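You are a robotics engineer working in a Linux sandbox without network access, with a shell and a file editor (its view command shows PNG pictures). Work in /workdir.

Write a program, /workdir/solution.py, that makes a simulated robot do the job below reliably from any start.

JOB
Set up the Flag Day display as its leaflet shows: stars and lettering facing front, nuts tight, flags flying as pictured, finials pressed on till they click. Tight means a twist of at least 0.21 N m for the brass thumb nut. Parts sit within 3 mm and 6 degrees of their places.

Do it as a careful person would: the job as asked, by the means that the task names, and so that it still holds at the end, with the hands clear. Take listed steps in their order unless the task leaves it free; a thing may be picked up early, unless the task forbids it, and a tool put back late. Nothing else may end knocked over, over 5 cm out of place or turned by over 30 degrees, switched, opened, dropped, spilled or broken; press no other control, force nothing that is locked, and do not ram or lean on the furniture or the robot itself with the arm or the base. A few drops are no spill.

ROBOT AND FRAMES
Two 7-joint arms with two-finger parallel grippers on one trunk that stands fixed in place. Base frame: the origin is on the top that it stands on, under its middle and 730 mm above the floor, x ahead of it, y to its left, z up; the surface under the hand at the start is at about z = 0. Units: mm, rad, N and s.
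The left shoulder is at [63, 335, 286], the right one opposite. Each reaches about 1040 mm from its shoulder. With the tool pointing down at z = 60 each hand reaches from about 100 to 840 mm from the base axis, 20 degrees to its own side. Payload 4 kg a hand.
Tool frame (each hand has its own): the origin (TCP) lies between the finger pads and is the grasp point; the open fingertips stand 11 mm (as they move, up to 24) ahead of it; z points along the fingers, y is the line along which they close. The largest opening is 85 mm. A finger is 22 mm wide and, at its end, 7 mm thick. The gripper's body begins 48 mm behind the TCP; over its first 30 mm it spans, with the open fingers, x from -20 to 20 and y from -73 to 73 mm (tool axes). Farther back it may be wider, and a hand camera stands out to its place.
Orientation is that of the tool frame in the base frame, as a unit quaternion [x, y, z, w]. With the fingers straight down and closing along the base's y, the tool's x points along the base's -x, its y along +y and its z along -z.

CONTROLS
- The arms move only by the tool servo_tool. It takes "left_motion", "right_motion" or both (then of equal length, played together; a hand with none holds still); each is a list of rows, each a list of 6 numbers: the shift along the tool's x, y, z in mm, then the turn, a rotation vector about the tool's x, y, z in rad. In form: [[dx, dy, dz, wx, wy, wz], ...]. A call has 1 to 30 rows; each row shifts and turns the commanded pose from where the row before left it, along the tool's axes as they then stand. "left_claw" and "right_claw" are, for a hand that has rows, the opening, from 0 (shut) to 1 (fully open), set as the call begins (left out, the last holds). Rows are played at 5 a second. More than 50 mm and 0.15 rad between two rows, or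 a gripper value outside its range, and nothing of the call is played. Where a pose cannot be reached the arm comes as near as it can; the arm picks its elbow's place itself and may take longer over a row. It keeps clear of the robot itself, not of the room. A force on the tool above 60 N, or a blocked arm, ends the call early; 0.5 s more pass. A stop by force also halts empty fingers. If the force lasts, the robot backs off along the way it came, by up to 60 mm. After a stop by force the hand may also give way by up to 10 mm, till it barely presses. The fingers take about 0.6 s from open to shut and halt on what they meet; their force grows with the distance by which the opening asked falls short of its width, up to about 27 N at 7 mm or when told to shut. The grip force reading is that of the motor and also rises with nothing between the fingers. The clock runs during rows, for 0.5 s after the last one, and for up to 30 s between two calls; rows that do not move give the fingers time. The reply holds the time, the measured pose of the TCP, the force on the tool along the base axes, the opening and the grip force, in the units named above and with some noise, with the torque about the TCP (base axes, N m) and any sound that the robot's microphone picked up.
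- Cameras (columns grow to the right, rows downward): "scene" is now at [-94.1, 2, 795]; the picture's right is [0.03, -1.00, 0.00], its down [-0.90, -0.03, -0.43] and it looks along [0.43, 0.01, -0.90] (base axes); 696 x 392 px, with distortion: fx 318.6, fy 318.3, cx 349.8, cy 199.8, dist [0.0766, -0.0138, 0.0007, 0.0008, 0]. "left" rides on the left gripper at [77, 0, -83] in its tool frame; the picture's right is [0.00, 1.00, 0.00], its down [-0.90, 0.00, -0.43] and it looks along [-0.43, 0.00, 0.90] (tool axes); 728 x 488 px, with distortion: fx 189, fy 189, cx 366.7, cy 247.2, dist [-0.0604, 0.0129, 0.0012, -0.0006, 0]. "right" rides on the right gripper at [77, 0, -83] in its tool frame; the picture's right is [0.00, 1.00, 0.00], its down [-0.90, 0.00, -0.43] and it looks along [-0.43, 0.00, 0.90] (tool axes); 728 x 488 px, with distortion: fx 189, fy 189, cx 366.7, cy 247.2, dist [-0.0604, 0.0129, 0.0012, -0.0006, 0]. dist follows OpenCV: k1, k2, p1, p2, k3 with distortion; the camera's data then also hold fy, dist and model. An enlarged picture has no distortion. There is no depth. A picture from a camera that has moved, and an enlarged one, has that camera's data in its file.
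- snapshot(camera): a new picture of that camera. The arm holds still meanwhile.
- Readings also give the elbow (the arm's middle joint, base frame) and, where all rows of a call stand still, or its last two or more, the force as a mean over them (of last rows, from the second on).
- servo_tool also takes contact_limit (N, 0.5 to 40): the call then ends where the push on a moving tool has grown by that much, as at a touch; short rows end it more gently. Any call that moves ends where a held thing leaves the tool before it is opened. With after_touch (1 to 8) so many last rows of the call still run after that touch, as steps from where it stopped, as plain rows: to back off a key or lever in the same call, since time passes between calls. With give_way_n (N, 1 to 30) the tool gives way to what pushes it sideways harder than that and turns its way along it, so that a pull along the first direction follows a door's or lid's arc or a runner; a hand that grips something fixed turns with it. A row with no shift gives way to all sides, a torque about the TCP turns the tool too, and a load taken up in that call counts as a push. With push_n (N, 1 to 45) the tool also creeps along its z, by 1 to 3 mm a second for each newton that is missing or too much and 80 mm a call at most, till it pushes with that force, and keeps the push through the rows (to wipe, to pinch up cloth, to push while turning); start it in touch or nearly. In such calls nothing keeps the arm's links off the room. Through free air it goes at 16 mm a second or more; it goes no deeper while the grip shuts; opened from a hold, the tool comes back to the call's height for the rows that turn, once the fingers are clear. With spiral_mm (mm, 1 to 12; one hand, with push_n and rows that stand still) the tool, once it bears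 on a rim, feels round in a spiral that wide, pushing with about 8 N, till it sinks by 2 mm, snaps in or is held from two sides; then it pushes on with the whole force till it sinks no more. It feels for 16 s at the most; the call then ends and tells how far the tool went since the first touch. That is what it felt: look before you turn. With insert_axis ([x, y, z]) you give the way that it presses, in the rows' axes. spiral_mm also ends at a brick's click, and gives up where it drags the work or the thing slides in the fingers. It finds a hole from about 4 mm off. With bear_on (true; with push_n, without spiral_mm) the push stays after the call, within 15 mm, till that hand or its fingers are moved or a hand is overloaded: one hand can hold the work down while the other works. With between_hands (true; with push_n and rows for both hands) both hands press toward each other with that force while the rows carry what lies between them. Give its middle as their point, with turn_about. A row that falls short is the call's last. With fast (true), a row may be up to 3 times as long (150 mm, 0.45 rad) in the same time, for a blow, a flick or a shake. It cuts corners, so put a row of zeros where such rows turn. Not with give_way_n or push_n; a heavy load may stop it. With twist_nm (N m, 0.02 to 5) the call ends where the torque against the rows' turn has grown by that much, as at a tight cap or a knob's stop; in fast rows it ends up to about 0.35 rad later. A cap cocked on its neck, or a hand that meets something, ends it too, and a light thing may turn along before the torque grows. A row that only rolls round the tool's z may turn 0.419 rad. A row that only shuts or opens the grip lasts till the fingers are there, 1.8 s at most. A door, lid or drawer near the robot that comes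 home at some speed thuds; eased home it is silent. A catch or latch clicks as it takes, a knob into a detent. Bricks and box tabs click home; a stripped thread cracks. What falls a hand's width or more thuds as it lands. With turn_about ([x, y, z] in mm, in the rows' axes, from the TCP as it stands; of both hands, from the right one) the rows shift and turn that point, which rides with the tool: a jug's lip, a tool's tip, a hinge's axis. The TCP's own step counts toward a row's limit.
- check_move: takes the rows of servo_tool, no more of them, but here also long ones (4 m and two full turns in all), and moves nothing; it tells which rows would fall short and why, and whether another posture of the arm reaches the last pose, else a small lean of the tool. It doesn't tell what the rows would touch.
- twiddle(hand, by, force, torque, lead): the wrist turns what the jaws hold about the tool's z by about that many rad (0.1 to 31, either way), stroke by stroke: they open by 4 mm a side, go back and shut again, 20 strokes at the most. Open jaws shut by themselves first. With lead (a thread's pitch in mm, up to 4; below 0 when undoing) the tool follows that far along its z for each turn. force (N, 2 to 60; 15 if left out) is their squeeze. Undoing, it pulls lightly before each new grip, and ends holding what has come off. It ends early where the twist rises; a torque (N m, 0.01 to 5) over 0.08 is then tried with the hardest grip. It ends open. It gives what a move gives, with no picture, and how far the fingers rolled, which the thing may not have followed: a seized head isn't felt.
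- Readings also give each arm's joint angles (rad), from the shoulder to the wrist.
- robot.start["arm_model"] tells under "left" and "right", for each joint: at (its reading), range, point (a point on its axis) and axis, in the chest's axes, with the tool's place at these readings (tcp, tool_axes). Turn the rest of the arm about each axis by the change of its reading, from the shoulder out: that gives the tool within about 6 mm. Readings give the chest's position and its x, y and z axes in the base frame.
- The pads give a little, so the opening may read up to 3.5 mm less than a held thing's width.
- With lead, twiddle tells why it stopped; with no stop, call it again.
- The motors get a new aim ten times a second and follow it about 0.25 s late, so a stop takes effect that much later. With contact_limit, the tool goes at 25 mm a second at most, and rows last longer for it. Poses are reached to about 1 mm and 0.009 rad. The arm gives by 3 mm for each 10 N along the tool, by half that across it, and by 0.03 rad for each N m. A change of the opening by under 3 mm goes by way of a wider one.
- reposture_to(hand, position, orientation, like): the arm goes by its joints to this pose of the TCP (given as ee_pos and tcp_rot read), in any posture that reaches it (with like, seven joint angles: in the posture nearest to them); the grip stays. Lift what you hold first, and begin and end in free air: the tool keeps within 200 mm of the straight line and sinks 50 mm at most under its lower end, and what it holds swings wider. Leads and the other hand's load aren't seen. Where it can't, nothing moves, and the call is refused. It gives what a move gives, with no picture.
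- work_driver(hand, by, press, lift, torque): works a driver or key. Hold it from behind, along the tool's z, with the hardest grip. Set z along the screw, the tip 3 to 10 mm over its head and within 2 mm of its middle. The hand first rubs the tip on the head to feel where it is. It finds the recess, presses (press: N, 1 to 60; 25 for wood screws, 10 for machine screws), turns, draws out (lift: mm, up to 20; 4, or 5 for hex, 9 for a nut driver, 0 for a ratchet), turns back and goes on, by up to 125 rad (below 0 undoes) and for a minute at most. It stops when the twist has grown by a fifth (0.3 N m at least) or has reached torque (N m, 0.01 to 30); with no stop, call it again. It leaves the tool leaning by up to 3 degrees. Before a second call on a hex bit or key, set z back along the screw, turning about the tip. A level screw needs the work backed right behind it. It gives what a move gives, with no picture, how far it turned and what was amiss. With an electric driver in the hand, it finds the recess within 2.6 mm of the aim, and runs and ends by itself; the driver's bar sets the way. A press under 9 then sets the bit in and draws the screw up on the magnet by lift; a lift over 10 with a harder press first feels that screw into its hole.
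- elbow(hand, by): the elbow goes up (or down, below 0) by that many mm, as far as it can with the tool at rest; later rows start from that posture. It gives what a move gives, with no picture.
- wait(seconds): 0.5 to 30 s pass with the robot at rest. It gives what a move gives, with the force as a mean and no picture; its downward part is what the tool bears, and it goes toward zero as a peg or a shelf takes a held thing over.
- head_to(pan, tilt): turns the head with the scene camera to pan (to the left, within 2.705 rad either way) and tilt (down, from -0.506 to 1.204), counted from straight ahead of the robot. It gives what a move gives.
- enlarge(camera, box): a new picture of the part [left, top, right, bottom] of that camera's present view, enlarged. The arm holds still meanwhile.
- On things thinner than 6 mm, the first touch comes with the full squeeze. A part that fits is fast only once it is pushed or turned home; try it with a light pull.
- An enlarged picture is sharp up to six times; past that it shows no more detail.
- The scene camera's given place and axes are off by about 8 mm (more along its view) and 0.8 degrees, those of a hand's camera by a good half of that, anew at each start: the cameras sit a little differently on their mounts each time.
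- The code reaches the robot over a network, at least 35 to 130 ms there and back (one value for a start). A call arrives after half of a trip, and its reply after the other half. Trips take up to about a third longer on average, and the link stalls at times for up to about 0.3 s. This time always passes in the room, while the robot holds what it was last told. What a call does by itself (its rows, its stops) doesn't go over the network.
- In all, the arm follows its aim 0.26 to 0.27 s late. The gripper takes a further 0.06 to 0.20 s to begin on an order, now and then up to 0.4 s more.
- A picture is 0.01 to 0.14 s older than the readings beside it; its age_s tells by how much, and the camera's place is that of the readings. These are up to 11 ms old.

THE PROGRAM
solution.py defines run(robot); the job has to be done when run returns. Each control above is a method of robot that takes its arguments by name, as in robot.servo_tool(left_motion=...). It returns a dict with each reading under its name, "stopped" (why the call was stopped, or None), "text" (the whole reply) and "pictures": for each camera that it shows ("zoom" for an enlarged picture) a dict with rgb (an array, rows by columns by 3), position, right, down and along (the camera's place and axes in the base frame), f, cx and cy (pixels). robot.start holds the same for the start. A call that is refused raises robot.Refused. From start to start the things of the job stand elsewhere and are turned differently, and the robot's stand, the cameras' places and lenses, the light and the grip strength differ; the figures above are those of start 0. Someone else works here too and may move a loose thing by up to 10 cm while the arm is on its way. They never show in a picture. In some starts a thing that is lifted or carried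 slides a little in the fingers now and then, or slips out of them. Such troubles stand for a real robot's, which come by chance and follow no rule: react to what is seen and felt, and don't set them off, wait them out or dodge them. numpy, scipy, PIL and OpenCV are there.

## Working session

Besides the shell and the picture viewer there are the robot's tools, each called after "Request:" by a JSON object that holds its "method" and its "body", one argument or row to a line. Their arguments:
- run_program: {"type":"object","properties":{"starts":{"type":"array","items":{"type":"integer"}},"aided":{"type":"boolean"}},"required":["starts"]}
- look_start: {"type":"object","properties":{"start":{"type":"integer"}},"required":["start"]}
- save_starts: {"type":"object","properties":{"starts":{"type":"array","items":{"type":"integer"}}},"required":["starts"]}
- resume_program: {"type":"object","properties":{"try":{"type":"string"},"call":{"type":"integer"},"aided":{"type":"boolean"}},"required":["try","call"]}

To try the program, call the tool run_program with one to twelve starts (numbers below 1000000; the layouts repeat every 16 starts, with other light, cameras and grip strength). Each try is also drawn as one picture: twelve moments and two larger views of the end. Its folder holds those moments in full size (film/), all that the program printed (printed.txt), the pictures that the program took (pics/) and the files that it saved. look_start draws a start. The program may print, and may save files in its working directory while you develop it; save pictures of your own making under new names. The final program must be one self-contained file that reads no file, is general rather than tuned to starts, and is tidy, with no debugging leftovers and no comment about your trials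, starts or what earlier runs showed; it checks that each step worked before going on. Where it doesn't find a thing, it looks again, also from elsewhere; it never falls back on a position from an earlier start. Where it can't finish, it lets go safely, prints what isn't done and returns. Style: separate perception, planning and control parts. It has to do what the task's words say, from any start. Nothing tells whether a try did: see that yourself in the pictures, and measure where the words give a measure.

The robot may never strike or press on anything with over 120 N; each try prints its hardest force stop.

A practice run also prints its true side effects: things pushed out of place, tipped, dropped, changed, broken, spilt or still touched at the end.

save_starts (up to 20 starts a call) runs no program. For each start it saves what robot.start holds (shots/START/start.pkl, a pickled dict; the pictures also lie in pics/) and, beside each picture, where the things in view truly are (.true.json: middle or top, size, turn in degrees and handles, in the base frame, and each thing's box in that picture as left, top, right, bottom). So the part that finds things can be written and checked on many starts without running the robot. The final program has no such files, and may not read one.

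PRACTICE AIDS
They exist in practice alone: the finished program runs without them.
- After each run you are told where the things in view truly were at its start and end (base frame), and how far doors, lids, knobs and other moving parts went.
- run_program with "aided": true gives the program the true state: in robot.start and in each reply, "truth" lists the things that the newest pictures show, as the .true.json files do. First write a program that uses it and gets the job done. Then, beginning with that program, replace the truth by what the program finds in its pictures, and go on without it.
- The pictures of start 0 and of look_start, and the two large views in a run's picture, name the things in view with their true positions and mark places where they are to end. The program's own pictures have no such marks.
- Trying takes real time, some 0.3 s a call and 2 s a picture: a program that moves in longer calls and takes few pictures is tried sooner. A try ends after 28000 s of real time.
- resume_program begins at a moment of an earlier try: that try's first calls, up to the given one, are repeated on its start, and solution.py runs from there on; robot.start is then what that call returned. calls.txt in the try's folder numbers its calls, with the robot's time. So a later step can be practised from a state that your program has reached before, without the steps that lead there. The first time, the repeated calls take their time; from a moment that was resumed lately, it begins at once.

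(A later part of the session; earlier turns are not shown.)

```bash
cd /workdir; sed -n 1,330p src/e_job.py
```

```text
# ======================================================================================
# The job
# ======================================================================================

def around(pose, shape, margin):
    """The corners of the room that the shape takes in that pose, and a margin."""
    points = carry(pose, np.vstack([box.corners() for box in shape.boxes]))
    return np.vstack([points + margin * way for way in np.vstack([np.eye(3), -np.eye(3)])])


def square(centre, half, top=0.0):
    return block((centre[0] - half, centre[0] + half), (centre[1] - half, centre[1] + half), (0, top))


def boxes_of(things):
    return [box for thing in things for box in thing.boxes()]


class Workplace:
    """The robot at its table: gets the hands about and keeps what is known of the room up to date."""

    def __init__(self, robot):
        self.link = Link(robot)
        self.head, self.hands = Head(self.link), {side: Hand(self.link, side) for side in ("left", "right")}
        self.hand = None        # the hand that is at work; the other one is parked
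        columns = [hand.arm.boxes(hand.posture)[0] for hand in self.hands.values()]
        self.room = Room(columns, min(-430.0, self.hands["right"].rightmost() - 12))

    # ---- Getting about ----

    def obstacles(self, hand=None):
        other = next(other for other in self.hands.values() if other is not (hand or self.hand))
        return self.room.boxes() + other.arm.boxes(other.posture)

    def travel(self, goal, posture):
        self.hand.travel(goal, posture, self.obstacles())

    def park(self, hand):
        if np.abs(hand.posture - hand.arm.parked)[:6].max() > 0.1:
            hand.travel(hand.arm.forward(hand.arm.parked[None])[0][0], hand.arm.parked, self.obstacles(hand))

    def take_over(self, side):
        """Brings that hand into play."""
        if self.hand is not self.hands[side]:
            if self.hand:
                self.park(self.hand)
            self.hand = self.hands[side]
        if not self.hand.calibrated:
            self.calibrate()

    def go_to_view(self, target, span, **wishes):
        if not self.hand.load:
            self.hand.set_fingers(FULL_OPENING)
        tool, posture, cost = best_viewpoint(self.hand.arm, target, span, self.hand.bulk(), self.obstacles(), **wishes)
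        if not np.isfinite(cost):
            raise Setback("no place to look from")
        self.travel(tool, posture)

    # ---- Looking ----

    def look(self, points, screens=()):
        """A view from the working hand that knows what stands in the way."""
        fixed = TRUNK + [leaflet.boxes()[0] for leaflet in self.room.leaflets] + self.room.stands[:2]
        return self.hand.look(points, fixed + list(screens))

    def find_foot(self):
        """Finds the foot and the leaflets with the head's camera."""
        for pan in (-0.15, 0.3, -0.6):
            view = self.head.look(pan)
            leaflets = [Thing(LEAFLET, pose) for pose in find_leaflets(view)]
            view.screens = TRUNK + [box for hand in self.hands.values() for box in hand.arm.boxes(hand.posture)]
            view.screens += [leaflet.boxes()[0] for leaflet in leaflets]
            fits = [fit for _, fit in find_on_table(view, [FOOT], lambda point: 100 < point[0] < 650)]
            if fits and leaflets:
                self.room.foot, self.room.leaflets = Thing(FOOT, max(fits, key=lambda fit: fit.count).pose), leaflets
                return
        raise Setback("the foot is not in sight")

    def calibrate(self):
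        """Measures where the hand's camera really sits, and where the foot is, from views around the foot."""
        hand, foot, views = self.hand, self.room.foot, []
        span = max([260] + [box.corners()[:, 2].max() + 170 for box in boxes_of(self.room.mounted)])
        for offset, azimuth in ((0, -90), (-75, 180), (75, 180), (0, 90)):
            self.go_to_view(foot.pose[:3, 3] + offset * Y, span, azimuth=azimuth * DEG)
            if hand.camera.wood is None:
                hand.look()
            views.append(self.look(around(foot.pose, FOOT, 30), boxes_of(self.room.mounted)))
        guesses = [fit.pose for view in views[1:3] for _, fit in find_on_table(view, [FOOT])] if not self.room.mounted else []
        guess = min(guesses, key=lambda pose: distance(pose, foot.pose), default=foot.pose)
        fit, mount = fit_mount(views, hand.mount, guess)
        for view in views:
            view.pose = view.tool @ mount
        pose = face_by_holes(FOOT, views, fit.pose) if not self.room.mounted else fit.pose
        if not fit.holds(0.6) or pose is None:
            raise Setback("the foot is not clear in the pictures")
        fit, hand.mount = fit_mount(views, mount, pose)
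        trace("calibrated", fit.pose, fit)
        hand.calibrated = True
        self.room.move_foot(fit.pose)

    def refind_display(self):
        """Looks for the foot, with what is mounted on it, around where it was."""
        top = [thing for thing in [self.room.foot] + self.room.mounted if thing.shape in (FOOT, PLINTH, ARCH)][-1]
        raised = replace(top.shape, rests=[shift(z=top.pose[2, 3])])
        for azimuth in (180, 90, -90):
            self.go_to_view(top.pose[:3, 3], 420, azimuth=azimuth * DEG)
            screens = [box.moved(self.hand.held) for box in self.hand.load.boxes] if self.hand.load else []
            view = self.look(square(top.pose[:3, 3], 240), screens)
            for _, fit in find_on_table(view, [raised], lambda point: np.linalg.norm(point - top.pose[:3, 3]) < 170):
                pose = min((fit.pose, fit.pose @ turn(np.pi * Z)), key=lambda option: angle_between(option, top.pose))
                return self.room.move_foot(pose @ inverse(top.pose) @ self.room.foot.pose)
        raise Setback("the display is not in sight")

    def on_free_table(self, point):
        behind = any(y > 0 and abs(x) < LEAFLET_HALF for x, y, _ in (carry(inverse(leaflet.pose), point) for leaflet in self.room.leaflets))
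        near = 30 < point[0] < 720 and point[1] < self.room.foot.pose[1, 3] + 580
        return near and not behind and self.room.foot.boxes()[0].gaps(point) > 5

    def note(self, outline, fit, view):
        """Enters a loose part that was seen, or sharpens what is known of it."""
        shape, pose = PLAQUE if outline is PLAQUE_IN_HOLDER else outline, fit.pose
        if shape is ARCH:
            pose = face_by_holes(ARCH, [view], pose)
        if outline is PLAQUE_IN_HOLDER:
            pose = face_by_lettering([view], pose)
        same = [thing for thing in self.room.known(shape) if distance(thing.pose, fit.pose) < 12]
        if pose is not None and all(thing.certainty < fit.score for thing in same):
            self.room.loose = [thing for thing in self.room.loose if thing not in same] + [Thing(shape, pose, fit.score, outline)]
            if outline is PLAQUE_IN_HOLDER:
                self.room.add_stand(HOLDER.moved(pose @ shift(z=-HOLDER_FLOOR)))

    def scan(self, centre, azimuth=None):
        """Looks at the table around that spot and notes the loose parts on it."""
        self.go_to_view(centre * (1, 1, 0), 330, azimuth=azimuth)
        view = self.look(square(centre, 170), boxes_of(self.room.mounted))
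        for outlines in ([PLINTH], [ARCH], [NUT, FINIAL], [PLAQUE_IN_HOLDER]):
            if self.room.missing(PLAQUE if outlines[0] is PLAQUE_IN_HOLDER else outlines[-1], self.room.mounted):
                for outline, fit in find_on_table(view, outlines, self.on_free_table):
                    trace("seen", outline.name, fit.pose, fit)
                    self.note(outline, fit, view)

    def scan_rack(self):
        centre, views = self.room.foot.pose[:3, 3] - 270 * Y, []
        for dx in (90, -90):
            self.go_to_view(centre + (dx, 110, 100), 300, azimuth=-90 * DEG)
            views.append(self.look(square(centre, 190, 190), boxes_of(self.room.mounted)))
        rack, votes = find_rack(views, np.arange(60, 620, 2.0), np.arange(centre[1] - 220, centre[1] + 150, 2.0), RACK_ORDER)
        trace("rack", rack, votes)
        if votes.max() < 0.3:
            raise Setback("no flag is seen in the rack")
        self.room.loose = [thing for thing in self.room.loose if thing.shape not in FLAGS.values()]
        self.room.loose += [Thing(FLAGS[colour], rack @ rack_slot(k)) for k, colour in enumerate(RACK_ORDER) if votes[k] > 0.3]
        self.room.add_stand(RACK.moved(rack))
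        self.room.right_limit = min(self.room.right_limit, RACK.moved(rack).corners()[:, 1].min() - 105)

    def search(self, shapes, near, most=None):
        """Scans the table from that spot outwards, and from two sides, till all parts of these shapes are known."""
        foot = self.room.foot.pose[:3, 3]
        spots = [np.array([x, foot[1] + dy, 0.0]) for x, dy in product((190, 420), (-220, -20, 180, 380))]
        spots = [near] + sorted(spots, key=lambda spot: np.linalg.norm(spot - near))
        for azimuth, spot in list(product((None, 90 * DEG), spots))[:most]:
            if any(self.room.missing(shape, self.room.things()) for shape in shapes):
                with suppress(Setback):
                    self.scan(spot, azimuth)

    def survey(self):
        for hand in self.hands.values():
            self.park(hand)
        self.find_foot()
        self.take_over("right")
        foot = self.room.foot.pose[:3, 3]
        for dx, dy in ((110, 0), (-130, 0), (-40, 250)):
            self.scan(foot + (dx, dy, 0))
        self.scan_rack()
        self.search((PLINTH, ARCH, NUT, PLAQUE, FINIAL), foot + (-100, 100, 0), most=6)
        for thing in self.room.things():
            trace(thing.shape.name, thing.pose, thing.certainty)

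    def look_again(self, shape, near):
        """Looks for a missing part: near that spot, and everywhere if there is no other one to go on with."""
        if shape in FLAGS.values():
            self.scan_rack()
        else:
            self.search([shape], near, most=2 if self.room.known(shape) else None)

    def sight_flag(self, flag):
        """Where a mounted flag really is and how its banner flies; None if it is not there."""
        banner, normal = flag.boxes()[1].pose[:3, 3], self.room.foot.pose[:3, 1]
        for attempt in range(3):
            if attempt or not self.hand.sees(flag.boxes()[1].corners(), normal):
                self.go_to_view(banner, 190 + 40 * attempt, across=normal, azimuth=(None, 90 * DEG, -90 * DEG)[attempt])
            view = self.look(around(flag.pose, flag.shape, 15), boxes_of(thing for thing in self.room.mounted if thing is not flag))
            fit = fit_pose(flag.shape, [view], flag.pose, flag.pose @ shift(z=SOCKET_DEPTH / 2), (0.4, 0.4, 3, 0.02, 0.02, 0), 6)
            if abs(fit.values[2]) < 3:
                fit = fit_staff(flag.shape, [view], flag.pose, 0.4, 6)
            pose, agreement = find_banner(flag.shape, view, fit.pose)
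            trace("flag", fit, inverse(flag.pose) @ pose, agreement, show=(view, flag.shape, fit.pose))
            if fit.holds(0.4) and agreement > 0.45:
                return pose
        return None


class Handling:
    """Takes one part, in the working hand, from where it lies to the seat of its step."""
    PECKS = 24

    def __init__(self, place, step):
        self.place, self.room, self.hand = place, place.room, place.hand
        self.step, self.shape = step, step.shape
        self.like = np.eye(4)       # how the part is to be turned in its seat, among the turns that are alike
        self.source = None          # the part as it lay
        self.way_out = Z            # the way the hand came in

    def goal(self):
        return self.step.goal() @ self.like

    def offset(self):
        """Where the held part is, in the frame of its seat."""
        return inverse(self.goal()) @ self.hand.held

    def tool_for(self, offset):
        return self.goal() @ offset @ inverse(self.hand.in_hand)

    # ---- Taking and letting go ----

    def fetch(self, plan):
        hand, thing = self.hand, plan.thing
        hand.set_fingers(self.step.width + self.step.play)
        self.place.travel(plan.pick.hover, plan.pick.posture)
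        self.room.loose.remove(thing)
        view = self.place.look(around(thing.pose, self.shape, 12), boxes_of(self.room.mounted))
        if self.shape in FLAGS.values() and upright(thing.pose):
            view.screens += self.room.stands + thing.boxes()[1:]
            fit, needed = fit_staff(self.shape, [view], plan.pick.part, 3, 6), 0.4
        else:
            fit, needed = fit_on_table(thing.outline or self.shape, [view], plan.pick.part, 8), 0.62
        trace("pick", self.step.name, plan.pick.part, fit, show=(view, self.shape, fit.pose))
        if not fit.holds(needed) or distance(fit.pose, thing.pose) > 8:
            raise Setback(f"the part for the {self.step.name} is not where it was")
        goal, self.way_out = fit.pose @ plan.grip, unit(plan.pick.hover[:3, 3] - (plan.pick.part @ plan.grip)[:3, 3])
        hand.feel_towards(goal, 6.0)
        if distance(hand.tool, goal) > 4:
            raise Setback(f"the fingers met something on their way to the part for the {self.step.name}")
        hand.squeeze()
        if not hand.holds(self.step.width):
            raise Setback(f"the fingers missed the part for the {self.step.name}")
        self.source = replace(thing, pose=fit.pose)
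        hand.load, hand.in_hand = self.shape, frame((inverse(hand.tool) @ goal)[:3, 3] * (1, 0, 1)) @ inverse(plan.grip)
        hand.move_by(self.source.way_out(), 10.0)

    def let_go(self):
        self.hand.set_fingers(max(self.step.width, self.hand.opening) + 5)
        self.hand.load = None
        self.hand.move_by(HOVER * self.way_out)

    def put_back(self):
        """Sets the held part down where it was taken from."""
        depth = np.linalg.norm(self.source.way_out()) - 14
        back = Handling(self.place, replace(self.step, base=None, seat=self.source.pose, entry=depth))
        back.hover()
        if depth:
            back.enter(np.eye(4), 4.0)
        self.hand.feel_towards(back.tool_for(shift(z=-8)), 4.0, 1.5)
        back.let_go()
        self.room.loose.append(self.source)

    # ---- Measuring ----

    def measure_grip(self, slack=2.0):
        """Measures how the part sits in the fingers; slack is how far it may have slid along its own z.
        Returns how far that is from what was thought."""
        hand, shape, before = self.hand, self.shape, self.hand.held
        if not hand.holds(self.step.width):
            raise Setback(f"the {self.step.name} slipped out of the fingers")
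        pads, screens = carry(hand.tool, (fingertip(self.step.width) - 8) * Z), boxes_of(self.room.mounted)
        if shape in FLAGS.values():
            screens, slack = screens + [Box.spanning((-12, 12), (-6, 6), (-20, 24)).moved(hand.tool)], min(slack, 0.5)
        view = self.place.look(around(before, shape, 8), screens)
        fit = fit_held(shape, view, view.tool @ hand.in_hand, pads, slack)
        trace("in hand", fit, show=(view, shape, fit.pose))
        if not fit.holds(0.4, 0.1):
            view = self.place.look(around(before, shape, 0.4 * np.ptp(around(before, shape, 20), axis=0).max()), screens)
            fit = search_held(shape, view, view.tool @ hand.in_hand, pads, slack)
            trace("searched in hand", inverse(before) @ fit.pose, fit, show=(view, shape, fit.pose))
        if not fit.holds(0.4):
            raise Setback(f"the {self.step.name} is not seen in the fingers")
        hand.in_hand = inverse(view.tool) @ fit.pose
        return np.linalg.norm(around(hand.held, shape, 0) - around(before, shape, 0), axis=1).max()

    def measure_base(self):
        """Measures the part that this one goes on, in the same pose of the hand. Returns whether it is there."""
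        if not self.step.base:
            return True
        base = self.step.base.thing
        screens = [box.moved(self.hand.held) for box in self.shape.boxes]
        screens += boxes_of(thing for thing in self.room.mounted if thing is not base and (base.shape is FOOT or thing.shape is not PLINTH))
        if base.shape in FLAGS.values():
            view = self.place.look(carry(self.goal(), block((-25, 25), (-25, 25), (-60, 30))), screens + base.boxes()[1:])
            fit = fit_staff(base.shape, [view], base.pose, 0.4, 6)
        else:
            view = self.place.look(around(base.pose, base.shape, 10), screens)
            fit = fit_pose(base.shape, [view], base.pose, base.pose, (1, 1, 0, 0, 0, 0.01), 4)
        trace("base", fit, show=(view, base.shape, fit.pose))
        if fit.holds(0.45) and base.shape is FOOT:
            self.room.move_foot(fit.pose)
        elif fit.holds(0.45):
            base.pose = fit.pose
        return fit.holds(0.45)

    def hover(self):
        """Brings the held part over its seat, and measures both there."""
        for _ in range(4):
            reach = seat_reaches(self.hand.arm, self.step, [inverse(self.hand.in_hand)], self.place.obstacles())[0]
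            if not np.isfinite(reach.cost):
                raise Setback(f"the {self.step.name} cannot be seated as it is held")
            self.like, self.way_out = inverse(self.step.goal()) @ reach.part, self.step.goal()[:3, 2]
            self.place.travel(reach.hover, reach.posture)
            if self.measure_grip() > 9:
                continue
            if self.measure_base():
                return
            self.place.refind_display()
        raise Setback(f"the {self.step.name} cannot be brought over its seat")

    # ---- Seating ----

    def enter(self, stance, depth):
        """Feels the held part, in that pose relative to its seat, into the seat's mouth and that much deeper."""
```

```bash
cd /workdir; sed -n 330,610p src/e_job.py
```

```text
        """Feels the held part, in that pose relative to its seat, into the seat's mouth and that much deeper."""
        hand, mouth, search = self.hand, self.step.entry, HoleSearch()

        def tool_at(height):
            return self.tool_for(stance @ shift(*search.aim, height))

        hand.feel_towards(tool_at(mouth + 3), 4.0)
        for peck in range(self.PECKS):
            top = tool_at((inverse(stance) @ self.offset())[2, 3] + 1.5 * (peck > 0))
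            rows = rows_between(hand.aim, top, 3.0) + [STILL] + rows_between(top, tool_at(mouth - depth - 2.5), 0.8)
            hand.play(rows[:29] + [STILL], contact_limit=3.0)
            *spot, height = (inverse(stance) @ self.offset())[:3, 3]
            trace("enter", search.aim, inverse(stance) @ self.offset())
            if height < mouth - depth:
                return
            search.missed_at(np.array(spot))
            if peck in (1, 9) or not hand.holds(self.step.width):
                hand.in_hand = hand.in_hand @ shift(z=mouth - height)
                self.measure_grip(0.4)
                self.measure_base()
                search = HoleSearch()
        raise Setback(f"the {self.step.name} does not go in")

    def slide_home(self):
        for _ in range(4):
            if self.offset()[2, 3] > 6:
                self.hand.feel_towards(self.tool_for(shift(z=3)), 6.0, 2.5)
            touched = self.hand.feel_towards(self.tool_for(shift(z=min(self.offset()[2, 3], 0) - 5)), 4.0, 0.8)["stopped"]
            trace("home", self.offset())
            if touched and self.offset()[2, 3] < 2.5:
                return
            if self.offset()[2, 3] < -8:
                break
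        if not touched or self.offset()[2, 3] > 9:
            raise Setback(f"the {self.step.name} does not come home")

    def slot_in(self):
        """Sets the plaque in with its held end first, and draws that end against the end of the slot."""
        hand, end = self.hand, np.sign(inverse(self.hand.in_hand)[0, 3]) * X

        def slanted(inset, height, angle):
            return frame((PLAQUE_HALF - inset) * end + height * Z) @ turn(angle * np.cross(Z, end)) @ frame(-PLAQUE_HALF * end)

        self.enter(slanted(6, 0, 6 * DEG), 4.0)
        for height, angle in ((5, 6 * DEG), (1, 0.0)):
            inset = PLAQUE_HALF - carry(inverse(self.goal()) @ hand.aim @ hand.in_hand, PLAQUE_HALF * end) @ end
            hand.feel_towards(self.tool_for(slanted(inset + 0.5, height, angle)), 4.0, 1.0)
            hand.feel_towards(frame((inset + 5) * self.goal()[:3, :3] @ end) @ hand.aim, 2.5, 0.8)
            trace("drawn", self.offset())

    def press_on(self):
        """Presses the finial on till it clicks: as it is held, and if it slides in the fingers, on its point."""
        hand, clicks = self.hand, self.place.link.clicks
        for depth, force in ((5.5, 11.0), (9.0, 7.0)):
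            hand.feel_towards(self.tool_for(shift(z=-depth)), force, 0.8)
            trace("pressed", force, self.offset())
            if self.place.link.clicks > clicks:
                return
        hand.set_fingers(self.step.width + 5)
        hand.load = None
        for force in (16.0, 26.0):
            tips, over = hand.aim @ shift(z=fingertip(4)), self.goal() @ shift(z=FINIAL_HEIGHT + 12)
            hand.glide(frame(over[:3, 3] - tips[:3, 3]) @ hand.aim, 10.0)
            hand.set_fingers(4.0)
            hand.feel_towards(frame(-26 * self.way_out) @ hand.aim, force, 0.9)
            if self.place.link.clicks > clicks:
                return hand.move_by(12 * self.way_out)
        raise Setback(f"the {self.step.name} does not click")

    def screw_down(self):
        """Turns the nut, which is held on the start of its thread, stroke by stroke till it is tight."""
        hand, width, goal, lead = self.hand, self.step.width, self.goal(), THREAD_PITCH / (2 * np.pi)
        back, forth = free_roll(hand.arm, hand.posture, hand_balls(width + 9) + (0, 0, -3, 0), self.place.obstacles())
        trace("roll", back, forth)
        if forth - back < 0.7:
            raise Setback(f"no room to turn the {self.step.name}")
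        first = [self.tool_for(shift(z=THREAD_LENGTH - 0.5 - lead * roll) @ turn(-roll * Z))
                 for roll in np.arange(0, min(forth, 3.0) + 0.01, 0.13)]
        hand.play(rows_through([hand.aim] + first))
        turned = roll = 0.13 * (len(first) - 1)
        hand.load, seated = None, False
        for _ in range(int(75 / (forth - back)) + 3):
            height = 0.0 if seated else max(THREAD_LENGTH - lead * turned, 0.0)
            start = goal @ shift(z=height) @ turn(-back * Z) @ grip_at((0, 0, 2.3), 0, 0, width).tool
            there = hand.aim @ turn((back - roll) * Z)
            hand.play([STILL] * 2 + rolling_rows(back - roll) + rows_between(there, start, 5.0), width + 8)
            if seated:
                hand.squeeze()
                twists = []
                for _ in range(int(min(2.4, forth - back) / 0.15)):
                    hand.play(rolling_rows(0.15), 0.0)
                    twists.append(-hand.reading("torque") @ hand.tool[:3, 2])
                trace("twists", np.array(twists))
                if max(twists) > TIGHT:
                    return
                roll, seated = back + 0.15 * len(twists), False
            else:
                reply = hand.play([STILL] * 3 + rolling_rows(forth - back, min(height, lead * (forth - back))), 0.0, twist_nm=0.16)
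                roll = back + (-heading(inverse(goal @ turn(-back * Z)) @ hand.tool @ TOOL_DOWN) + 0.3) % (2 * np.pi) - 0.3
                turned, seated = turned + roll - back, bool(reply["stopped"])
                trace("stroke", turned, hand.posture, hand.reading("elbow"))
                if not hand.holds(width):
                    raise Setback(f"the {self.step.name} is not on its stud")
        raise Setback(f"the {self.step.name} does not get tight")

    def insert(self):
        if self.shape is PLAQUE:
            self.slot_in()
        elif self.shape is NUT:
            self.enter(np.eye(4), 1.3)
            self.screw_down()
        elif self.shape is FINIAL:
            self.enter(np.eye(4), 3.0)
            self.press_on()
        else:
            self.enter(np.eye(4), 6.0)
            self.slide_home()

    def turn_flag(self, plan, angle):
        """Turns a flag in its socket by its finial."""
        hand, finial = self.hand, plan.pick.part
        self.way_out = finial[:3, 2]
        hand.set_fingers(self.step.width + self.step.play)
        self.place.travel(plan.pick.hover, plan.pick.posture)
        if not hand.feel_towards(finial @ plan.grip, 3.0)["stopped"]:
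            hand.squeeze()
        if hand.holds(self.step.width):
            hand.glide(finial @ turn(angle * Z) @ plan.grip, 1.0)
        self.let_go()

    def back_out(self):
        """Draws the held part out of its seat, if it is in or near it."""
        x, y, height = self.offset()[:3, 3]
        if np.hypot(x, y) < 25 and -30 < height < self.step.entry + 15:
            self.hand.feel_towards(frame((self.step.entry + 20 - height) * self.way_out) @ self.hand.aim, 10.0)

    def seat(self):
        for attempt in range(3):
            try:
                self.hover()
                checkpoint(self.place, step=self.step, like=self.like)
                return self.insert()
            except Setback as setback:
                trace("setback while seating:", setback)
                if not self.hand.load or not self.hand.holds(self.step.width):
                    raise
                self.back_out()
        raise Setback(f"the {self.step.name} cannot be seated")

    def inspect(self):
        """Checks that the part sits in its place, and enters it as mounted; or else, if it is there at all, as loose."""
        goal = self.goal()
        if self.shape in FLAGS.values():
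            self.room.mounted.append(thing := Thing(self.shape, sagged(goal, SOCKET_DEPTH / 2)))
            try:
                pose = self.place.sight_flag(thing)
            finally:
                self.room.mounted.remove(thing)
        elif self.shape is FINIAL:
            pose = goal
        else:
            screens = boxes_of(thing for thing in [self.room.foot] + self.room.mounted if self.shape is not PLINTH)
            view = self.place.look(around(goal, self.shape, 12), screens)
            sigma = (2, 0.3, 6, 0.02, 0.08, 0) if self.shape is PLAQUE else (0.6, 0.6, 4, 0.02, 0.02, 0.2 * (self.shape is NUT))
            fit = fit_pose(self.shape, [view], goal, goal, sigma, 6)
            trace("inspect", self.step.name, goal, fit, show=(view, self.shape, fit.pose))
            pose = fit.pose if fit.holds(0.3) else None
        true_state(self.place, self.step)
        if pose is None:
            raise Setback(f"the {self.step.name} is not seen in its place")
        if (inverse(goal) @ pose)[2, 3] > 2.8 or angle_between(goal, pose) > 4 * DEG and self.shape not in (NUT, FINIAL):
            trace("MISPLACED", inverse(goal) @ pose)
        self.step.thing = Thing(self.shape, pose if self.shape in FLAGS.values() else goal)
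        self.room.mounted.append(self.step.thing)

    def break_off(self):
        """After a setback: frees the hand, and returns the spot near which the part should be."""
        hand = self.hand
        if hand.load and hand.holds(self.step.width):
            self.put_back()
        else:
            hand.load = None
            hand.set_fingers(max(self.step.width, hand.opening) + 5)
            hand.feel_towards(frame(40 * self.way_out) @ hand.aim, 10.0)
        return hand.tool[:3, 3] * (1, 1, 0)


class Job:
    """Goes through the leaflet's steps, and tries again after setbacks."""
    SETBACKS = 6        # in a row

    def __init__(self, robot):
        self.place = Workplace(robot)
        self.foot, self.stages = leaflet_steps()
        self.handling = None
        self.last_spot = None       # where a part was last missed

    def persist(self, action):
        for remaining in reversed(range(self.SETBACKS)):
            try:
                return action()
            except Setback as setback:
                trace("SETBACK", setback)
                if self.handling:
                    handling, self.handling = self.handling, None
                    self.last_spot = handling.break_off()
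                if not remaining:
                    raise

    def do_one_of(self, steps):
        place, room, shape = self.place, self.place.room, steps[0].shape
        checkpoint(place)
        if room.missing(shape, room.things()) and (self.last_spot is not None or not room.known(shape)):
            place.look_again(shape, room.foot.pose[:3, 3] if self.last_spot is None else self.last_spot)
        self.last_spot = None
        if not room.known(shape):
            raise DeadEnd(f"no part for the {steps[0].name} is to be found")
        plan = plan_stage([hand.arm for hand in place.hands.values()], self.tolls(), steps, room.known(shape)[:len(steps)], room)
        trace("plan", plan.step.name, plan.arm.side, plan.cost, plan.grip)
        place.take_over(plan.arm.side)
        self.handling = Handling(place, plan.step)
        self.handling.fetch(plan)
        self.handling.seat()
        self.handling.let_go()
        self.handling.inspect()
        self.handling = None

    def do_all(self):
        if self.foot.thing is None:
            self.persist(self.place.survey)
            self.foot.thing = self.place.room.foot
        for steps in self.stages:
            while todo := [step for step in steps if step.thing is None]:
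                self.persist(lambda: self.do_one_of(todo))
        checkpoint(self.place)
        for _ in range(4):
            if not any([self.persist(lambda: self.straighten(finial)) for finial in self.stages[-1]]):
                return
        raise Setback("the flags do not stay straight")

    def straighten(self, finial):
        """Looks how the flag under that finial flies and, if need be, turns it. Returns whether it had to."""
        place, flag = self.place, finial.base
        pose = place.sight_flag(flag.thing)
        if pose is None:
            raise Setback(f"the {flag.name} is not seen")
        flag.thing.pose = pose
        finial.thing.pose, twist = finial.goal(), flag.twist()
        trace("twist", flag.name, twist / DEG)
        true_state(place, flag)
        if abs(twist) < STRAIGHT:
            return False
        plan = plan_regrip([hand.arm for hand in place.hands.values()], self.tolls(), finial, place.room)
        place.take_over(plan.arm.side)
        self.handling = Handling(place, finial)
        self.handling.turn_flag(plan, -twist)
        self.handling, flag.thing.pose = None, pose @ turn(-twist * Z)
        return True

    def tolls(self):
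        """What it costs to bring each hand into play."""
        return {side: 0.0 if hand is self.place.hand else 0.25 if hand.calibrated else 0.5 for side, hand in self.place.hands.items()}

    def undone(self):
        return [step.name for steps in self.stages for step in steps if step.thing is None]


def run(robot):
    job = Job(robot)
    try:
        job.do_all()
    except (Setback, DeadEnd) as reason:
        trace('STOPPED', reason)
        print(f"Stopped, because {reason}. Not done: {', '.join(job.undone()) or 'the last check'}.")
    if job.place.hand and not job.place.hand.load:
        with suppress(Setback):
            job.place.park(job.place.hand)
```

```bash
cd /workdir; cat src/b_perception.py
```

```text
# ======================================================================================
# Perception
# ======================================================================================

def ramp(value, off, on):
    return np.clip((value - off) / (on - off), 0, 1)


# Colour classes, from the logarithms of red/green, blue/green and brightness relative to the table's wood.
COLOURS = {
    "gold": lambda r, b, light: ramp(b, -0.33, -0.55) * ramp(r, 0.7, 0.5),
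    "red": lambda r, b, light: ramp(r, 0.35, 0.65),
    "blue": lambda r, b, light: ramp(b, 0.4, 0.6) * ramp(r, 0.2, 0.05) * ramp(light, 0.1, -0.2),
    "iron": lambda r, b, light: ramp(b, 0.05, 0.18) * ramp(b, 0.6, 0.45) * ramp(np.abs(r + 0.15), 0.35, 0.2)
    * ramp(light, -0.2, -0.45),
    "white": lambda r, b, light: ramp(b - r, 0.06, 0.2) * ramp(b, 0.5, 0.38) * ramp(light, -0.7, -0.45)
    * ramp(r, -0.45, -0.3),
}


class View:
    """A picture as a pinhole camera sees it, with that camera's pose."""

    def __init__(self, picture, pose):
        self.rgb, self.pose = np.ascontiguousarray(picture["rgb"]), pose
        self.f, self.centre = picture["f"], np.array([picture["cx"], picture["cy"]])
        if "dist" in picture:
            lens = np.array([[self.f, 0, picture["cx"]], [0, picture["fy"], picture["cy"]], [0, 0, 1]])
            flat = np.array([[self.f, 0, picture["cx"]], [0, self.f, picture["cy"]], [0, 0, 1]])
            self.rgb = cv2.undistort(self.rgb, lens, np.asarray(picture["dist"], float), None, flat)
        self.size = np.array(self.rgb.shape[1::-1])
        self.smooth = cv2.GaussianBlur(self.rgb.astype(np.float32), (0, 0), 0.8)
        self.wood = None        # the table's colour in this camera
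        self.tool = None        # the tool's pose, for a hand camera
        self.screens = []       # boxes that hide what lies behind them
        self._classes = {}

    @property
    def eye(self):
        return self.pose[:3, 3]

    def pinhole(self, local):
        return local[..., :2] / np.maximum(local[..., 2:], 1.0) * self.f + self.centre

    def project(self, points):
        return self.pinhole(carry(inverse(self.pose), points))

    def depth(self, points):
        return carry(inverse(self.pose), points)[..., 2]

    def ground(self, pixel, z):
        """The point at height z that the pixel shows."""
        ray = self.pose[:3, :3] @ np.append((np.asarray(pixel) - self.centre) / self.f, 1.0)
        return self.eye + ray * (z - self.eye[2]) / min(ray[2], -1e-3)

    def within(self, pixels, border=3):
        return ((pixels >= border) & (pixels < self.size - 1 - border)).all(axis=-1)

    def shows(self, points):
        shown = self.within(self.project(points)) & (self.depth(points) > 10)
        for box in self.screens:
            shown &= ~box.hides(self.eye, points)
        return shown

    def tints(self):
        logs = np.log((self.smooth + 3) / (self.wood + 3)).astype(np.float32)
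        return logs[..., 0] - logs[..., 1], logs[..., 2] - logs[..., 1], logs[..., 1]

    def likeness(self, colour):
        if colour not in self._classes:
            self._classes[colour] = COLOURS[colour](*self.tints()).astype(np.float32)
        return self._classes[colour]

    def evidence(self, colour):
        """+1 where a pixel has the colour, -1 where it has not, 0 where the view is blocked."""
        signed = 2 * self.likeness(colour) - 1
        for box in self.screens:
            if self.depth(box.corners()).min() > 5:
                paint(signed, [self.project(box.corners())], 0.0)
        return signed


def sample(image, pixels):
    pixels = np.asarray(pixels, np.float32)
    grid = pixels.reshape(-1, pixels.shape[-2], 2)
    values = cv2.remap(image, grid, None, cv2.INTER_LINEAR, borderMode=cv2.BORDER_CONSTANT)
    return values.reshape(pixels.shape[:-1] + image.shape[2:])


def paint(image, pixel_sets, value):
    for pixels in pixel_sets:
        hull = cv2.convexHull(np.clip(pixels * 8, -3e5, 3e5).round().astype(np.int32))
        cv2.fillConvexPoly(image, hull, value, shift=3)
    return image


def wood_colour(view):
    """The table's colour: the median of the wood-like pixels in front of the robot."""
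    points = np.array(list(product(range(120, 560, 8), range(-350, 350, 8), [0])), float)
    colours = sample(view.smooth, view.project(points[view.shows(points)])) + 1
    red, blue = np.log(colours[:, 0] / colours[:, 1]), np.log(colours[:, 2] / colours[:, 1])
    warmth = np.where((colours[:, 1] > 45) & (red < 0.6), red - blue, 0.0)
    typical = np.percentile(warmth, 75)
    return np.median(colours[np.abs(warmth - typical) < 0.08], axis=0)


# ---- Fitting a shape's edges to pictures ----

def walk(corners, pixels, spacing):
    """Points and directions along a closed polygon, about that many pixels apart."""
    lengths = np.minimum(np.linalg.norm(np.roll(pixels, -1, axis=0) - pixels, axis=1), 1500.0)
    ends = np.cumsum(lengths)
    marks = np.linspace(0, ends[-1], max(20, int(ends[-1] / spacing)), endpoint=False) + 0.01 * ends[-1]
    marks %= ends[-1] + 1e-9
    side = np.minimum(np.searchsorted(ends, marks), len(ends) - 1)
    steps = (np.roll(corners, -1, axis=0) - corners)[side]
    share = 1 - (ends[side] - marks) / (lengths[side] + 1e-9)
    return corners[side] + steps * np.clip(share, 0, 1)[:, None], unit(steps)


def visible_edges(shape, local, view):
    """Points of the outline and of the holes' rims in the shape's frame, their outward directions in the picture,
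    and which of them belong to holes. local is the shape's pose in the camera's frame."""
    def pixels_of(points):
        return view.pinhole(carry(local, points))

    def trace(loop, spacing):
        points, along = walk(loop, pixels_of(loop), spacing)
        tangent = unit(pixels_of(points + 0.05 * along) - pixels_of(points))
        winding = np.sign(cv2.contourArea(pixels_of(loop).astype(np.float32), oriented=True))
        return points, winding * np.c_[tangent[:, 1], -tangent[:, 0]]

    loops = [piece[cv2.convexHull(pixels_of(piece).astype(np.float32), returnPoints=False).ravel()]
             for piece in shape.pieces]
    cover = paint(np.zeros(view.size[::-1], np.uint8), [pixels_of(loop) for loop in loops], 255)
    found = []
    for loop in loops:
        points, normals = trace(loop, 5.0)
        outer = sample(cover, pixels_of(points) + 2.5 * normals) < 60
        found.append((points[outer], normals[outer], np.zeros(outer.sum(), bool)))
    eye = inverse(local)[:3, 3]
    for rim in shape.holes:
        facing = unit(np.cross(rim[1] - rim[0], rim[2] - rim[1])) @ unit(eye - rim[0])
        if facing > 0.6:
            points, normals = trace(rim, 4.0)
            found.append((points, normals, np.ones(len(points), bool)))
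    points, normals, is_hole = (np.concatenate(column) for column in zip(*found))
    shown = view.shows(carry(view.pose @ local, points))
    return points[shown], normals[shown], is_hole[shown]


def find_edges(view, colour, pixels, normals, is_hole, reach, fringe):
    """For each pixel, how far along its normal the picture's edge lies, and whether there is one.
    Colours are judged fringe pixels to either side of the edge, since shiny things mirror their background near it."""
    offsets = np.arange(-reach - 3, reach + 3.01, 0.5)
    line = pixels[:, None] + offsets[None, :, None] * normals[:, None]
    across = np.c_[-normals[:, 1], normals[:, 0]][:, None]
    profile = sum(sample(view.smooth, line + k * across) for k in (-1.2, 0, 1.2)) / 3
    inside, outside = (sample(view.likeness(colour), line[:, 6:-6] + k * normals[:, None]) for k in (-fringe, fringe))
    change = profile[:, 4:] - profile[:, :-4]
    slope = np.where(is_hole[:, None], np.maximum(change.sum(axis=2), 0) / np.sqrt(3), np.linalg.norm(change, axis=2))
    middle = slope[:, 4:-4]
    peak = (middle >= slope[:, 3:-5]) & (middle >= slope[:, 5:-3]) & (middle > 4)
    fitting = np.where(is_hole[:, None], 1 / (1 + profile[:, :-12].mean(axis=2) / 15), (0.1 + inside) * (1.15 - outside))
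    score = peak * np.sqrt(middle) * fitting * np.exp(-0.5 * (offsets[6:-6] / (0.8 * reach)) ** 2)
    rows, best = np.arange(len(pixels)), score.argmax(axis=1)
    before, at, after = (slope[rows, best + 4 + k] for k in (-2, 0, 2))
    fine = np.clip(0.5 * (before - after) / np.minimum(before - 2 * at + after, -1e-6), -0.5, 0.5)
    return offsets[6:-6][best] + fine, (score[rows, best] > 0) & (is_hole | (inside[rows, best] > 0.2))


@dataclass(eq=False)
class Fit:
    values: np.ndarray          # the fitted parameters
    spread: np.ndarray          # their standard errors
    count: int = 0              # the number of points on the visible outline that the pictures confirm
    total: int = 0              # the number of all its points
    weakest: float = 0.0        # the confirmed share of its least confirmed side
    pose: np.ndarray = None

    @property
    def support(self):
        return self.count / max(self.total, 1)

    @property
    def score(self):
        return 2 * self.count - self.total

    def holds(self, support=0.6, weakest=0.0):
        return self.support >= support and self.weakest >= weakest and self.count >= 15


def weakest_side(normals, confirmed):
    """The least share of confirmed points among the four sides of an outline."""
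    angles = np.arctan2(normals[:, 1], normals[:, 0])
    sides = np.round((angles - np.angle(np.exp(4j * angles).sum()) / 4) / (np.pi / 2)).astype(int) % 4
    return min((confirmed[sides == side].mean() for side in range(4) if np.sum(sides == side) >= 3), default=0.0)


@dataclass(eq=False)
class Edges:
    """A shape's visible edge points and where one picture shows them."""
    view: View
    points: np.ndarray
    normals: np.ndarray
    is_hole: np.ndarray
    seen_at: np.ndarray
    found: np.ndarray
    tolerance: np.ndarray

    def misses(self, local):
        return ((self.view.pinhole(carry(local, self.points)) - self.seen_at) * self.normals).sum(axis=1)


def match_edges(shape, local, view, reach):
    points, normals, is_hole = visible_edges(shape, local, view)
    if not len(points):
        return None
    placed = carry(local, points)
    pixels, per_mm = view.pinhole(placed), view.f / np.median(placed[:, 2])
    span = int(np.clip(max(reach, 0.7) * per_mm, 3, 70))
    offset, found = find_edges(view, shape.colour, pixels, normals, is_hole, span, max(3.0, 0.9 * per_mm))
    return Edges(view, points, normals, is_hole, pixels + offset[:, None] * normals, found, np.full(len(points), span / 6))


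def align(shape, views, local_pose, sigma, reach):
    """Finds the parameters for which the shape's edges meet those of the pictures.
    local_pose(values, view) is the shape's pose in the camera's frame; sigma is each parameter's prior spread, and
    reach is how many mm the edges may be off at first."""
    def gather(name):
        return np.concatenate([getattr(edges, name) for edges in matches])

    def misses(trial):
        return np.concatenate([edges.misses(local_pose(trial, edges.view)) for edges in matches])

    sigma = np.asarray(sigma, float)
    free, values = np.flatnonzero(sigma), np.zeros(len(sigma))
    for share in (1.0, 1.0, 0.5, 0.25, 0.0, 0.0, 0.0):
        matches = [edges for view in views if (edges := match_edges(shape, local_pose(values, view), view, share * reach))]
        if not matches or gather("found").sum() < 8:
            return Fit(values, sigma)
        found, tolerance, on_outline = gather("found"), gather("tolerance"), ~gather("is_hole")
        errors = misses(values)
        slopes = [(misses(values + 1e-4 * sigma * np.eye(len(sigma))[k]) - errors) / 1e-4 for k in free]
        slopes, swell = np.transpose(slopes + [0.5 * on_outline]), 0.0      # blur makes a whole outline swell or shrink
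        for loosen in (4, 2, 1, 1, 1):
            weights = found / (1 + (errors / (loosen * tolerance)) ** 2) / (2 * tolerance) ** 2
            normal = slopes.T @ (slopes * weights[:, None]) + np.eye(len(free) + 1)
            step = -np.linalg.solve(normal, slopes.T @ (weights * errors) + np.append(values[free] / sigma[free], swell))
            values[free] += step[:-1] * sigma[free]
            errors, swell = errors + slopes @ step, swell + step[-1]
    spread = sigma.copy()
    spread[free] *= np.sqrt(np.diag(np.linalg.inv(normal)))[:-1]
    confirmed = (found & (np.abs(errors) < 3 * tolerance))[on_outline]
    return Fit(values, spread, int(confirmed.sum()), len(confirmed), weakest_side(gather("normals")[on_outline], confirmed))


def fit_pose(shape, views, guess, axes, sigma, reach):
    """Refines a pose by shifts along and turns about the given axes."""
    rest = inverse(axes) @ guess
    fit = align(shape, views, lambda values, view: inverse(view.pose) @ axes @ nudge(values) @ rest, sigma, reach)
    fit.pose = axes @ nudge(fit.values) @ rest
    return fit


def fit_on_table(shape, views, guess, reach):
    spin = 0.3 if shape.period or guess[2, 2] < 0.9 else 0.0
    return fit_pose(shape, views, guess, frame(guess[:3, 3]), (30, 30, 0, 0, 0, spin), reach)


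def fit_held(shape, view, guess, pads, slack):
    """A part between the fingers, where it can slide, by slack along its own z, and pivot about the pads."""
    closing = view.tool[:3, 1]
    axes = from_axes(pads, (np.cross(closing, guess[:3, 2]), closing, guess[:3, 2]))
    return fit_pose(shape, [view], guess, axes, (2, 0.7, slack, 0.01, 0.06, 0.2 if shape is NUT else 0.005), 6)


def search_held(shape, view, guess, pads, slack):
    """The same, for a part that may have slid or pivoted far."""
    axes = frame(pads, view.tool[:3, :3])
    extent = np.linalg.norm(carry(guess, np.vstack(shape.pieces)) - pads, axis=1).max()
    pivots = np.arange(0, 0.9, min(10 / extent, 0.25))
    slides = [(0, 0)] if shape in FLAGS.values() else list(product((0, -8, 8), (0, 8)))
    starts = [axes @ nudge((x, 0, z, 0, pivot, 0)) @ inverse(axes) @ guess
              for pivot in sorted({*pivots, *-pivots}, key=abs) for x, z in slides]
    return max((fit_held(shape, view, start, pads, slack) for start in starts), key=lambda fit: fit.score + 30 * fit.weakest)


def fit_mount(views, mount, foot):
    """The camera's true place on the hand and the foot's pose, from pictures of the foot taken from several sides."""
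    def local_pose(values, view):
        return inverse(view.tool @ mount @ nudge(values[6:])) @ foot @ nudge(values)

    fit = align(FOOT, views, local_pose, (30, 30, 0, 0, 0, 0.2, 10, 10, 10, 0.03, 0.03, 0.03), 14)
    fit.pose = foot @ nudge(fit.values)
    return fit, mount @ nudge(fit.values[6:])


# ---- Finding things whose place is not known ----

def match_outline(view, signed, shape, pose):
    """Slides the shape's outline over the evidence near that pose.
    Returns the best pose, how many pixels it explains, and how well it is filled and set off from its surroundings."""
    centre = np.vstack(shape.pieces).mean(axis=0)
    for _ in range(2):
        outlines = [view.project(carry(pose, piece)) for piece in shape.pieces]
        low, high = np.vstack(outlines).min(axis=0), np.vstack(outlines).max(axis=0)
        zoom, rim, slack = 72 / (high - low).max(), 6, 34
        size = np.ceil((high - low) * zoom).astype(int) + 2 * rim + 1
        body = paint(np.zeros(size[::-1], np.float32), [(points - low) * zoom + rim for points in outlines], 1.0)
        halo = cv2.dilate(body, np.ones((2 * rim + 1,) * 2)) - cv2.dilate(body, np.ones((5, 5)))
        warp = np.c_[zoom * np.eye(2), rim + slack - zoom * low]
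        patch = cv2.warpAffine(signed, warp, tuple(int(n) for n in size + 2 * slack))
        filled, around = (cv2.matchTemplate(patch, kernel / max(kernel.sum(), 1), cv2.TM_CCORR) for kernel in (body, halo))
        row, column = np.unravel_index((filled - 0.5 * around).argmax(), filled.shape)
        middle = carry(pose, centre)
        moved = view.ground(view.project(middle) + (np.array([column, row]) - slack) / zoom, middle[2])
        pose = shift(*(moved - middle)) @ pose
    return pose, filled[row, column] * body.sum() / zoom ** 2, filled[row, column], -around[row, column]


def find_on_table(view, shapes, allowed=lambda point: True):
    """All things of these shapes, which share a colour, that the view shows lying on the table: (shape, fit) pairs."""
    signed, found = view.evidence(shapes[0].colour), []
    if shapes[0].colour == "white":
        signed = cv2.morphologyEx(signed, cv2.MORPH_CLOSE, np.ones((5, 5)))
    for _ in range(2):
        count, labels, stats, centres = cv2.connectedComponentsWithStats((signed > 0.2).astype(np.uint8))
        known = len(found)
        for blob in sorted(range(1, count), key=lambda k: -stats[k, cv2.CC_STAT_AREA])[:25]:
            trials = []
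            for shape in shapes:
                trials += [(shape, *match_outline(view, signed, shape, pose))
                           for pose in guesses_for(view, shape, centres[blob], stats[blob, cv2.CC_STAT_AREA], allowed)]
            trials = [trial for trial in trials if trial[3] > 0.25 and trial[4] > 0.25]
            for shape, pose, *_ in sorted(trials, key=lambda trial: -trial[2] * (1 + trial[4]))[:2]:
                fit = fit_on_table(shape, [view], pose, 8 if shape.period else 3)
                if fit.holds(0.5):
                    found.append((shape, fit))
                    paint(signed, [view.project(carry(fit.pose, 1.1 * piece)) for piece in shape.pieces], -0.3)
                    break
        if len(found) == known:
            break
    return found


def guesses_for(view, shape, pixel, area, allowed):
    """Poses of the shape that would give a blob of about that area at that pixel."""
    points = np.vstack(shape.pieces)
    for rest in shape.rests:
        middle = carry(rest, points.mean(axis=0))
        spot = view.ground(pixel, middle[2])
        if area < 12 or not allowed(spot):
            continue
        period = shape.period if rest[2, 2] > 0.9 else 2 * np.pi
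        for yaw in np.arange(0, period + 1e-3 * (period == 0), 12 * DEG):
            pose = on_table(spot[0], spot[1], yaw) @ shift(-middle[0], -middle[1]) @ rest
            if view.depth(carry(pose, points)).min() > 20:
                full = cv2.contourArea(cv2.convexHull(view.project(carry(pose, points)).astype(np.float32)))
                if 0.3 < area / max(full, 1) < 3:
                    yield pose


def vote(views, colour, inside, outside, xs, ys):
    """For each shift (x, y) of two point sets, how well the first has the colour and the second has not."""
    grid = np.stack(np.meshgrid(xs, ys, [0.0], indexing="ij"), axis=-1)[:, :, 0]
    score = np.zeros(grid.shape[:2])
    for view in views:
        signed = view.evidence(colour)
        for points, sign in ((inside, 1), (outside, -1)):
            for point in points:
                score += sign * sample(signed, view.project(grid + point)) / len(points)
    return score / (2 * len(views))


def find_leaflets(view):
    """The poses of the leaflets that lean at the back of the table."""
    lean, found = turn(-LEAFLET_LEAN * X), []
    along, up = np.linspace(-0.95, 0.95, 10) * LEAFLET_HALF, np.linspace(10, 90, 5)
    inside, outside = ([(x, 0, gap) for x in along] + [(side * (LEAFLET_HALF - gap), 0, z) for side in (-1, 1) for z in up]
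                       for gap in (6, -9))
    xs, ys, yaws = np.arange(300, 760, 5.0), np.arange(-600, 1100, 8.0), np.arange(-114, -65, 3) * DEG
    scores = np.array([vote([view], "white", carry(turn(yaw * Z) @ lean, inside), carry(turn(yaw * Z) @ lean, outside), xs, ys)
                       for yaw in yaws])
    while scores.max() > 0.45:
        k, i, j = np.unravel_index(scores.argmax(), scores.shape)
        found.append(on_table(xs[i], ys[j], yaws[k]))
        scores[:, :, np.abs(ys - ys[j]) < 2 * LEAFLET_HALF] = 0
    return found


def staff_votes(views, colour, xs, ys):
    """For each spot (x, y), how much it looks as if a staff of that colour stood there in the rack."""
    heights = np.linspace(RACK_TOP + 5, RACK_FLOOR + STAFF_LENGTH[colour] - 5, 14)
    bare = heights[heights < RACK_FLOOR + STAFF_LENGTH[colour] - BANNER_DROP - BANNER_HEIGHT]
    votes = 0
    for view in views:
        beside = 11 * unit(np.cross(Z, (xs.mean(), ys.mean(), 0) - view.eye))
        flanks = [z * Z + side * beside for z in bare for side in (-1, 1)]
        votes = votes + vote([view], colour, [z * Z for z in heights], flanks, xs, ys) / len(views)
    return votes.astype(np.float32)


def find_rack(views, xs, ys, colours):
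    """The pose of the rack, found by its staffs of the given colours, and the votes for a staff in each of its slots."""
    maps = {colour: staff_votes(views, colour, xs, ys) for colour in set(colours)}
    cells = np.stack(np.meshgrid(np.arange(len(ys)), np.arange(len(xs))), axis=-1)
    best = (0.0, None, None)
    for yaw in np.arange(-150, -30, 0.5) * DEG:
        offsets = [carry(turn(yaw * Z), (0, -k * RACK_PITCH, 0))[1::-1] / (xs[1] - xs[0]) for k in range(len(RACK_ORDER))]
        votes = np.array([sample(maps[colour], cells + offset) if colour in maps else np.zeros(cells.shape[:2])
                          for colour, offset in zip(RACK_ORDER, offsets)])
        total = np.maximum(votes, 0).sum(axis=0)
        i, j = np.unravel_index(total.argmax(), total.shape)
        if total[i, j] > best[0]:
            best = (total[i, j], on_table(xs[i], ys[j], yaw), votes[:, i, j])
    return best[1:]


def fit_staff(shape, views, guess, slack, reach):
    """A staff that stands in a hole, whose place is known to within slack, and that can lean a little."""
    return fit_pose(shape, views, guess, guess @ shift(z=SOCKET_DEPTH / 2), (slack, slack, 0, 0.02, 0.02, 0), reach)


# ---- Which way round things are ----

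def brightness_at(views, points):
    """The median brightness at the points, in the views that show them; None if none does."""
    values = [sample(view.smooth, view.project(points))[view.shows(points)].mean(axis=1) for view in views]
    values = np.concatenate(values)
    return np.median(values) if len(values) else None


def face_by_holes(shape, views, pose):
    """The pose or its half turn, whichever puts the shape's holes on dark spots; None if that is not clear."""
    spots = np.array([rim.mean(axis=0) for rim in shape.holes])
    spots = spots[np.abs(spots[:, 1]) > 5]
    options = [pose, pose @ turn(np.pi * Z)]
    light = [brightness_at(views, carry(option, spots)) for option in options]
    if None in light or min(light) > 0.65 * max(light):
        return None
    return options[int(np.argmin(light))]


def face_by_lettering(views, pose):
    """The plaque's pose or its half turn, whichever has the lettering on the front; None if no face is in sight."""
    face = np.array(list(product(np.linspace(-45, 45, 60), [-3.0], np.linspace(24, 38, 12))))
    options = [pose, pose @ turn(np.pi * Z)]
    sights = [(-option[:3, 1] @ unit(view.eye - option[:3, 3]), k, view) for k, option in enumerate(options)
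              for view in views if view.shows(carry(option, face)).mean() > 0.6]
    facing, k, view = max(sights, key=lambda sight: sight[0], default=(0, 0, None))
    if facing < 0.2:
        return None
    points = carry(options[k], face)
    light = sample(view.tints()[2], view.project(points))[view.shows(points)]
    inked = np.percentile(light, 85) - np.percentile(light, 10) > 0.15
    return options[k if inked else 1 - k]


def banner_stripes(shape):
    """Points on the middle lines of a banner's stripes beside and below its canton, and +1 for red, -1 for white."""
    top = STAFF_LENGTH[shape.colour] - BANNER_DROP
    share, stripe = (grid.ravel() for grid in np.meshgrid(np.linspace(0.04, 0.97, 24), np.arange(13)))
    keep = (share > 0.45) | (stripe > 6)
    share, stripe = share[keep], stripe[keep]
    wave = 1.1 * np.sin(3 * np.pi * share + 0.35)
    points = np.c_[STAFF_RADIUS + share * BANNER_LENGTH, wave, top - (stripe + 0.5) * BANNER_HEIGHT / 13]
    return points, 1.0 - 2 * (stripe % 2)


def find_banner(shape, view, staff):
    """Turns the staff's pose about its axis till the banner's stripes meet those in the picture.
    Returns that pose and how well they agree, from 0 to 1."""
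    points, sign = banner_stripes(shape)
    redness, slides = view.tints()[0], np.arange(-2.0, 2.1, 0.5)[:, None, None] * Z

    def agreement(pose):
        shown = view.shows(carry(pose, points))
        seen = sample(redness, view.project(carry(pose, points + slides))) * shown
        seen = (seen - seen.sum(axis=1, keepdims=True) / max(shown.sum(), 1)) * shown
        return (unit(seen) @ unit(sign - sign.mean())).max()

    poses = [staff @ turn(angle * Z) for angle in np.arange(-np.pi, np.pi, 0.5 * DEG)]
    return max(((pose, agreement(pose)) for pose in poses), key=lambda option: option[1])
```

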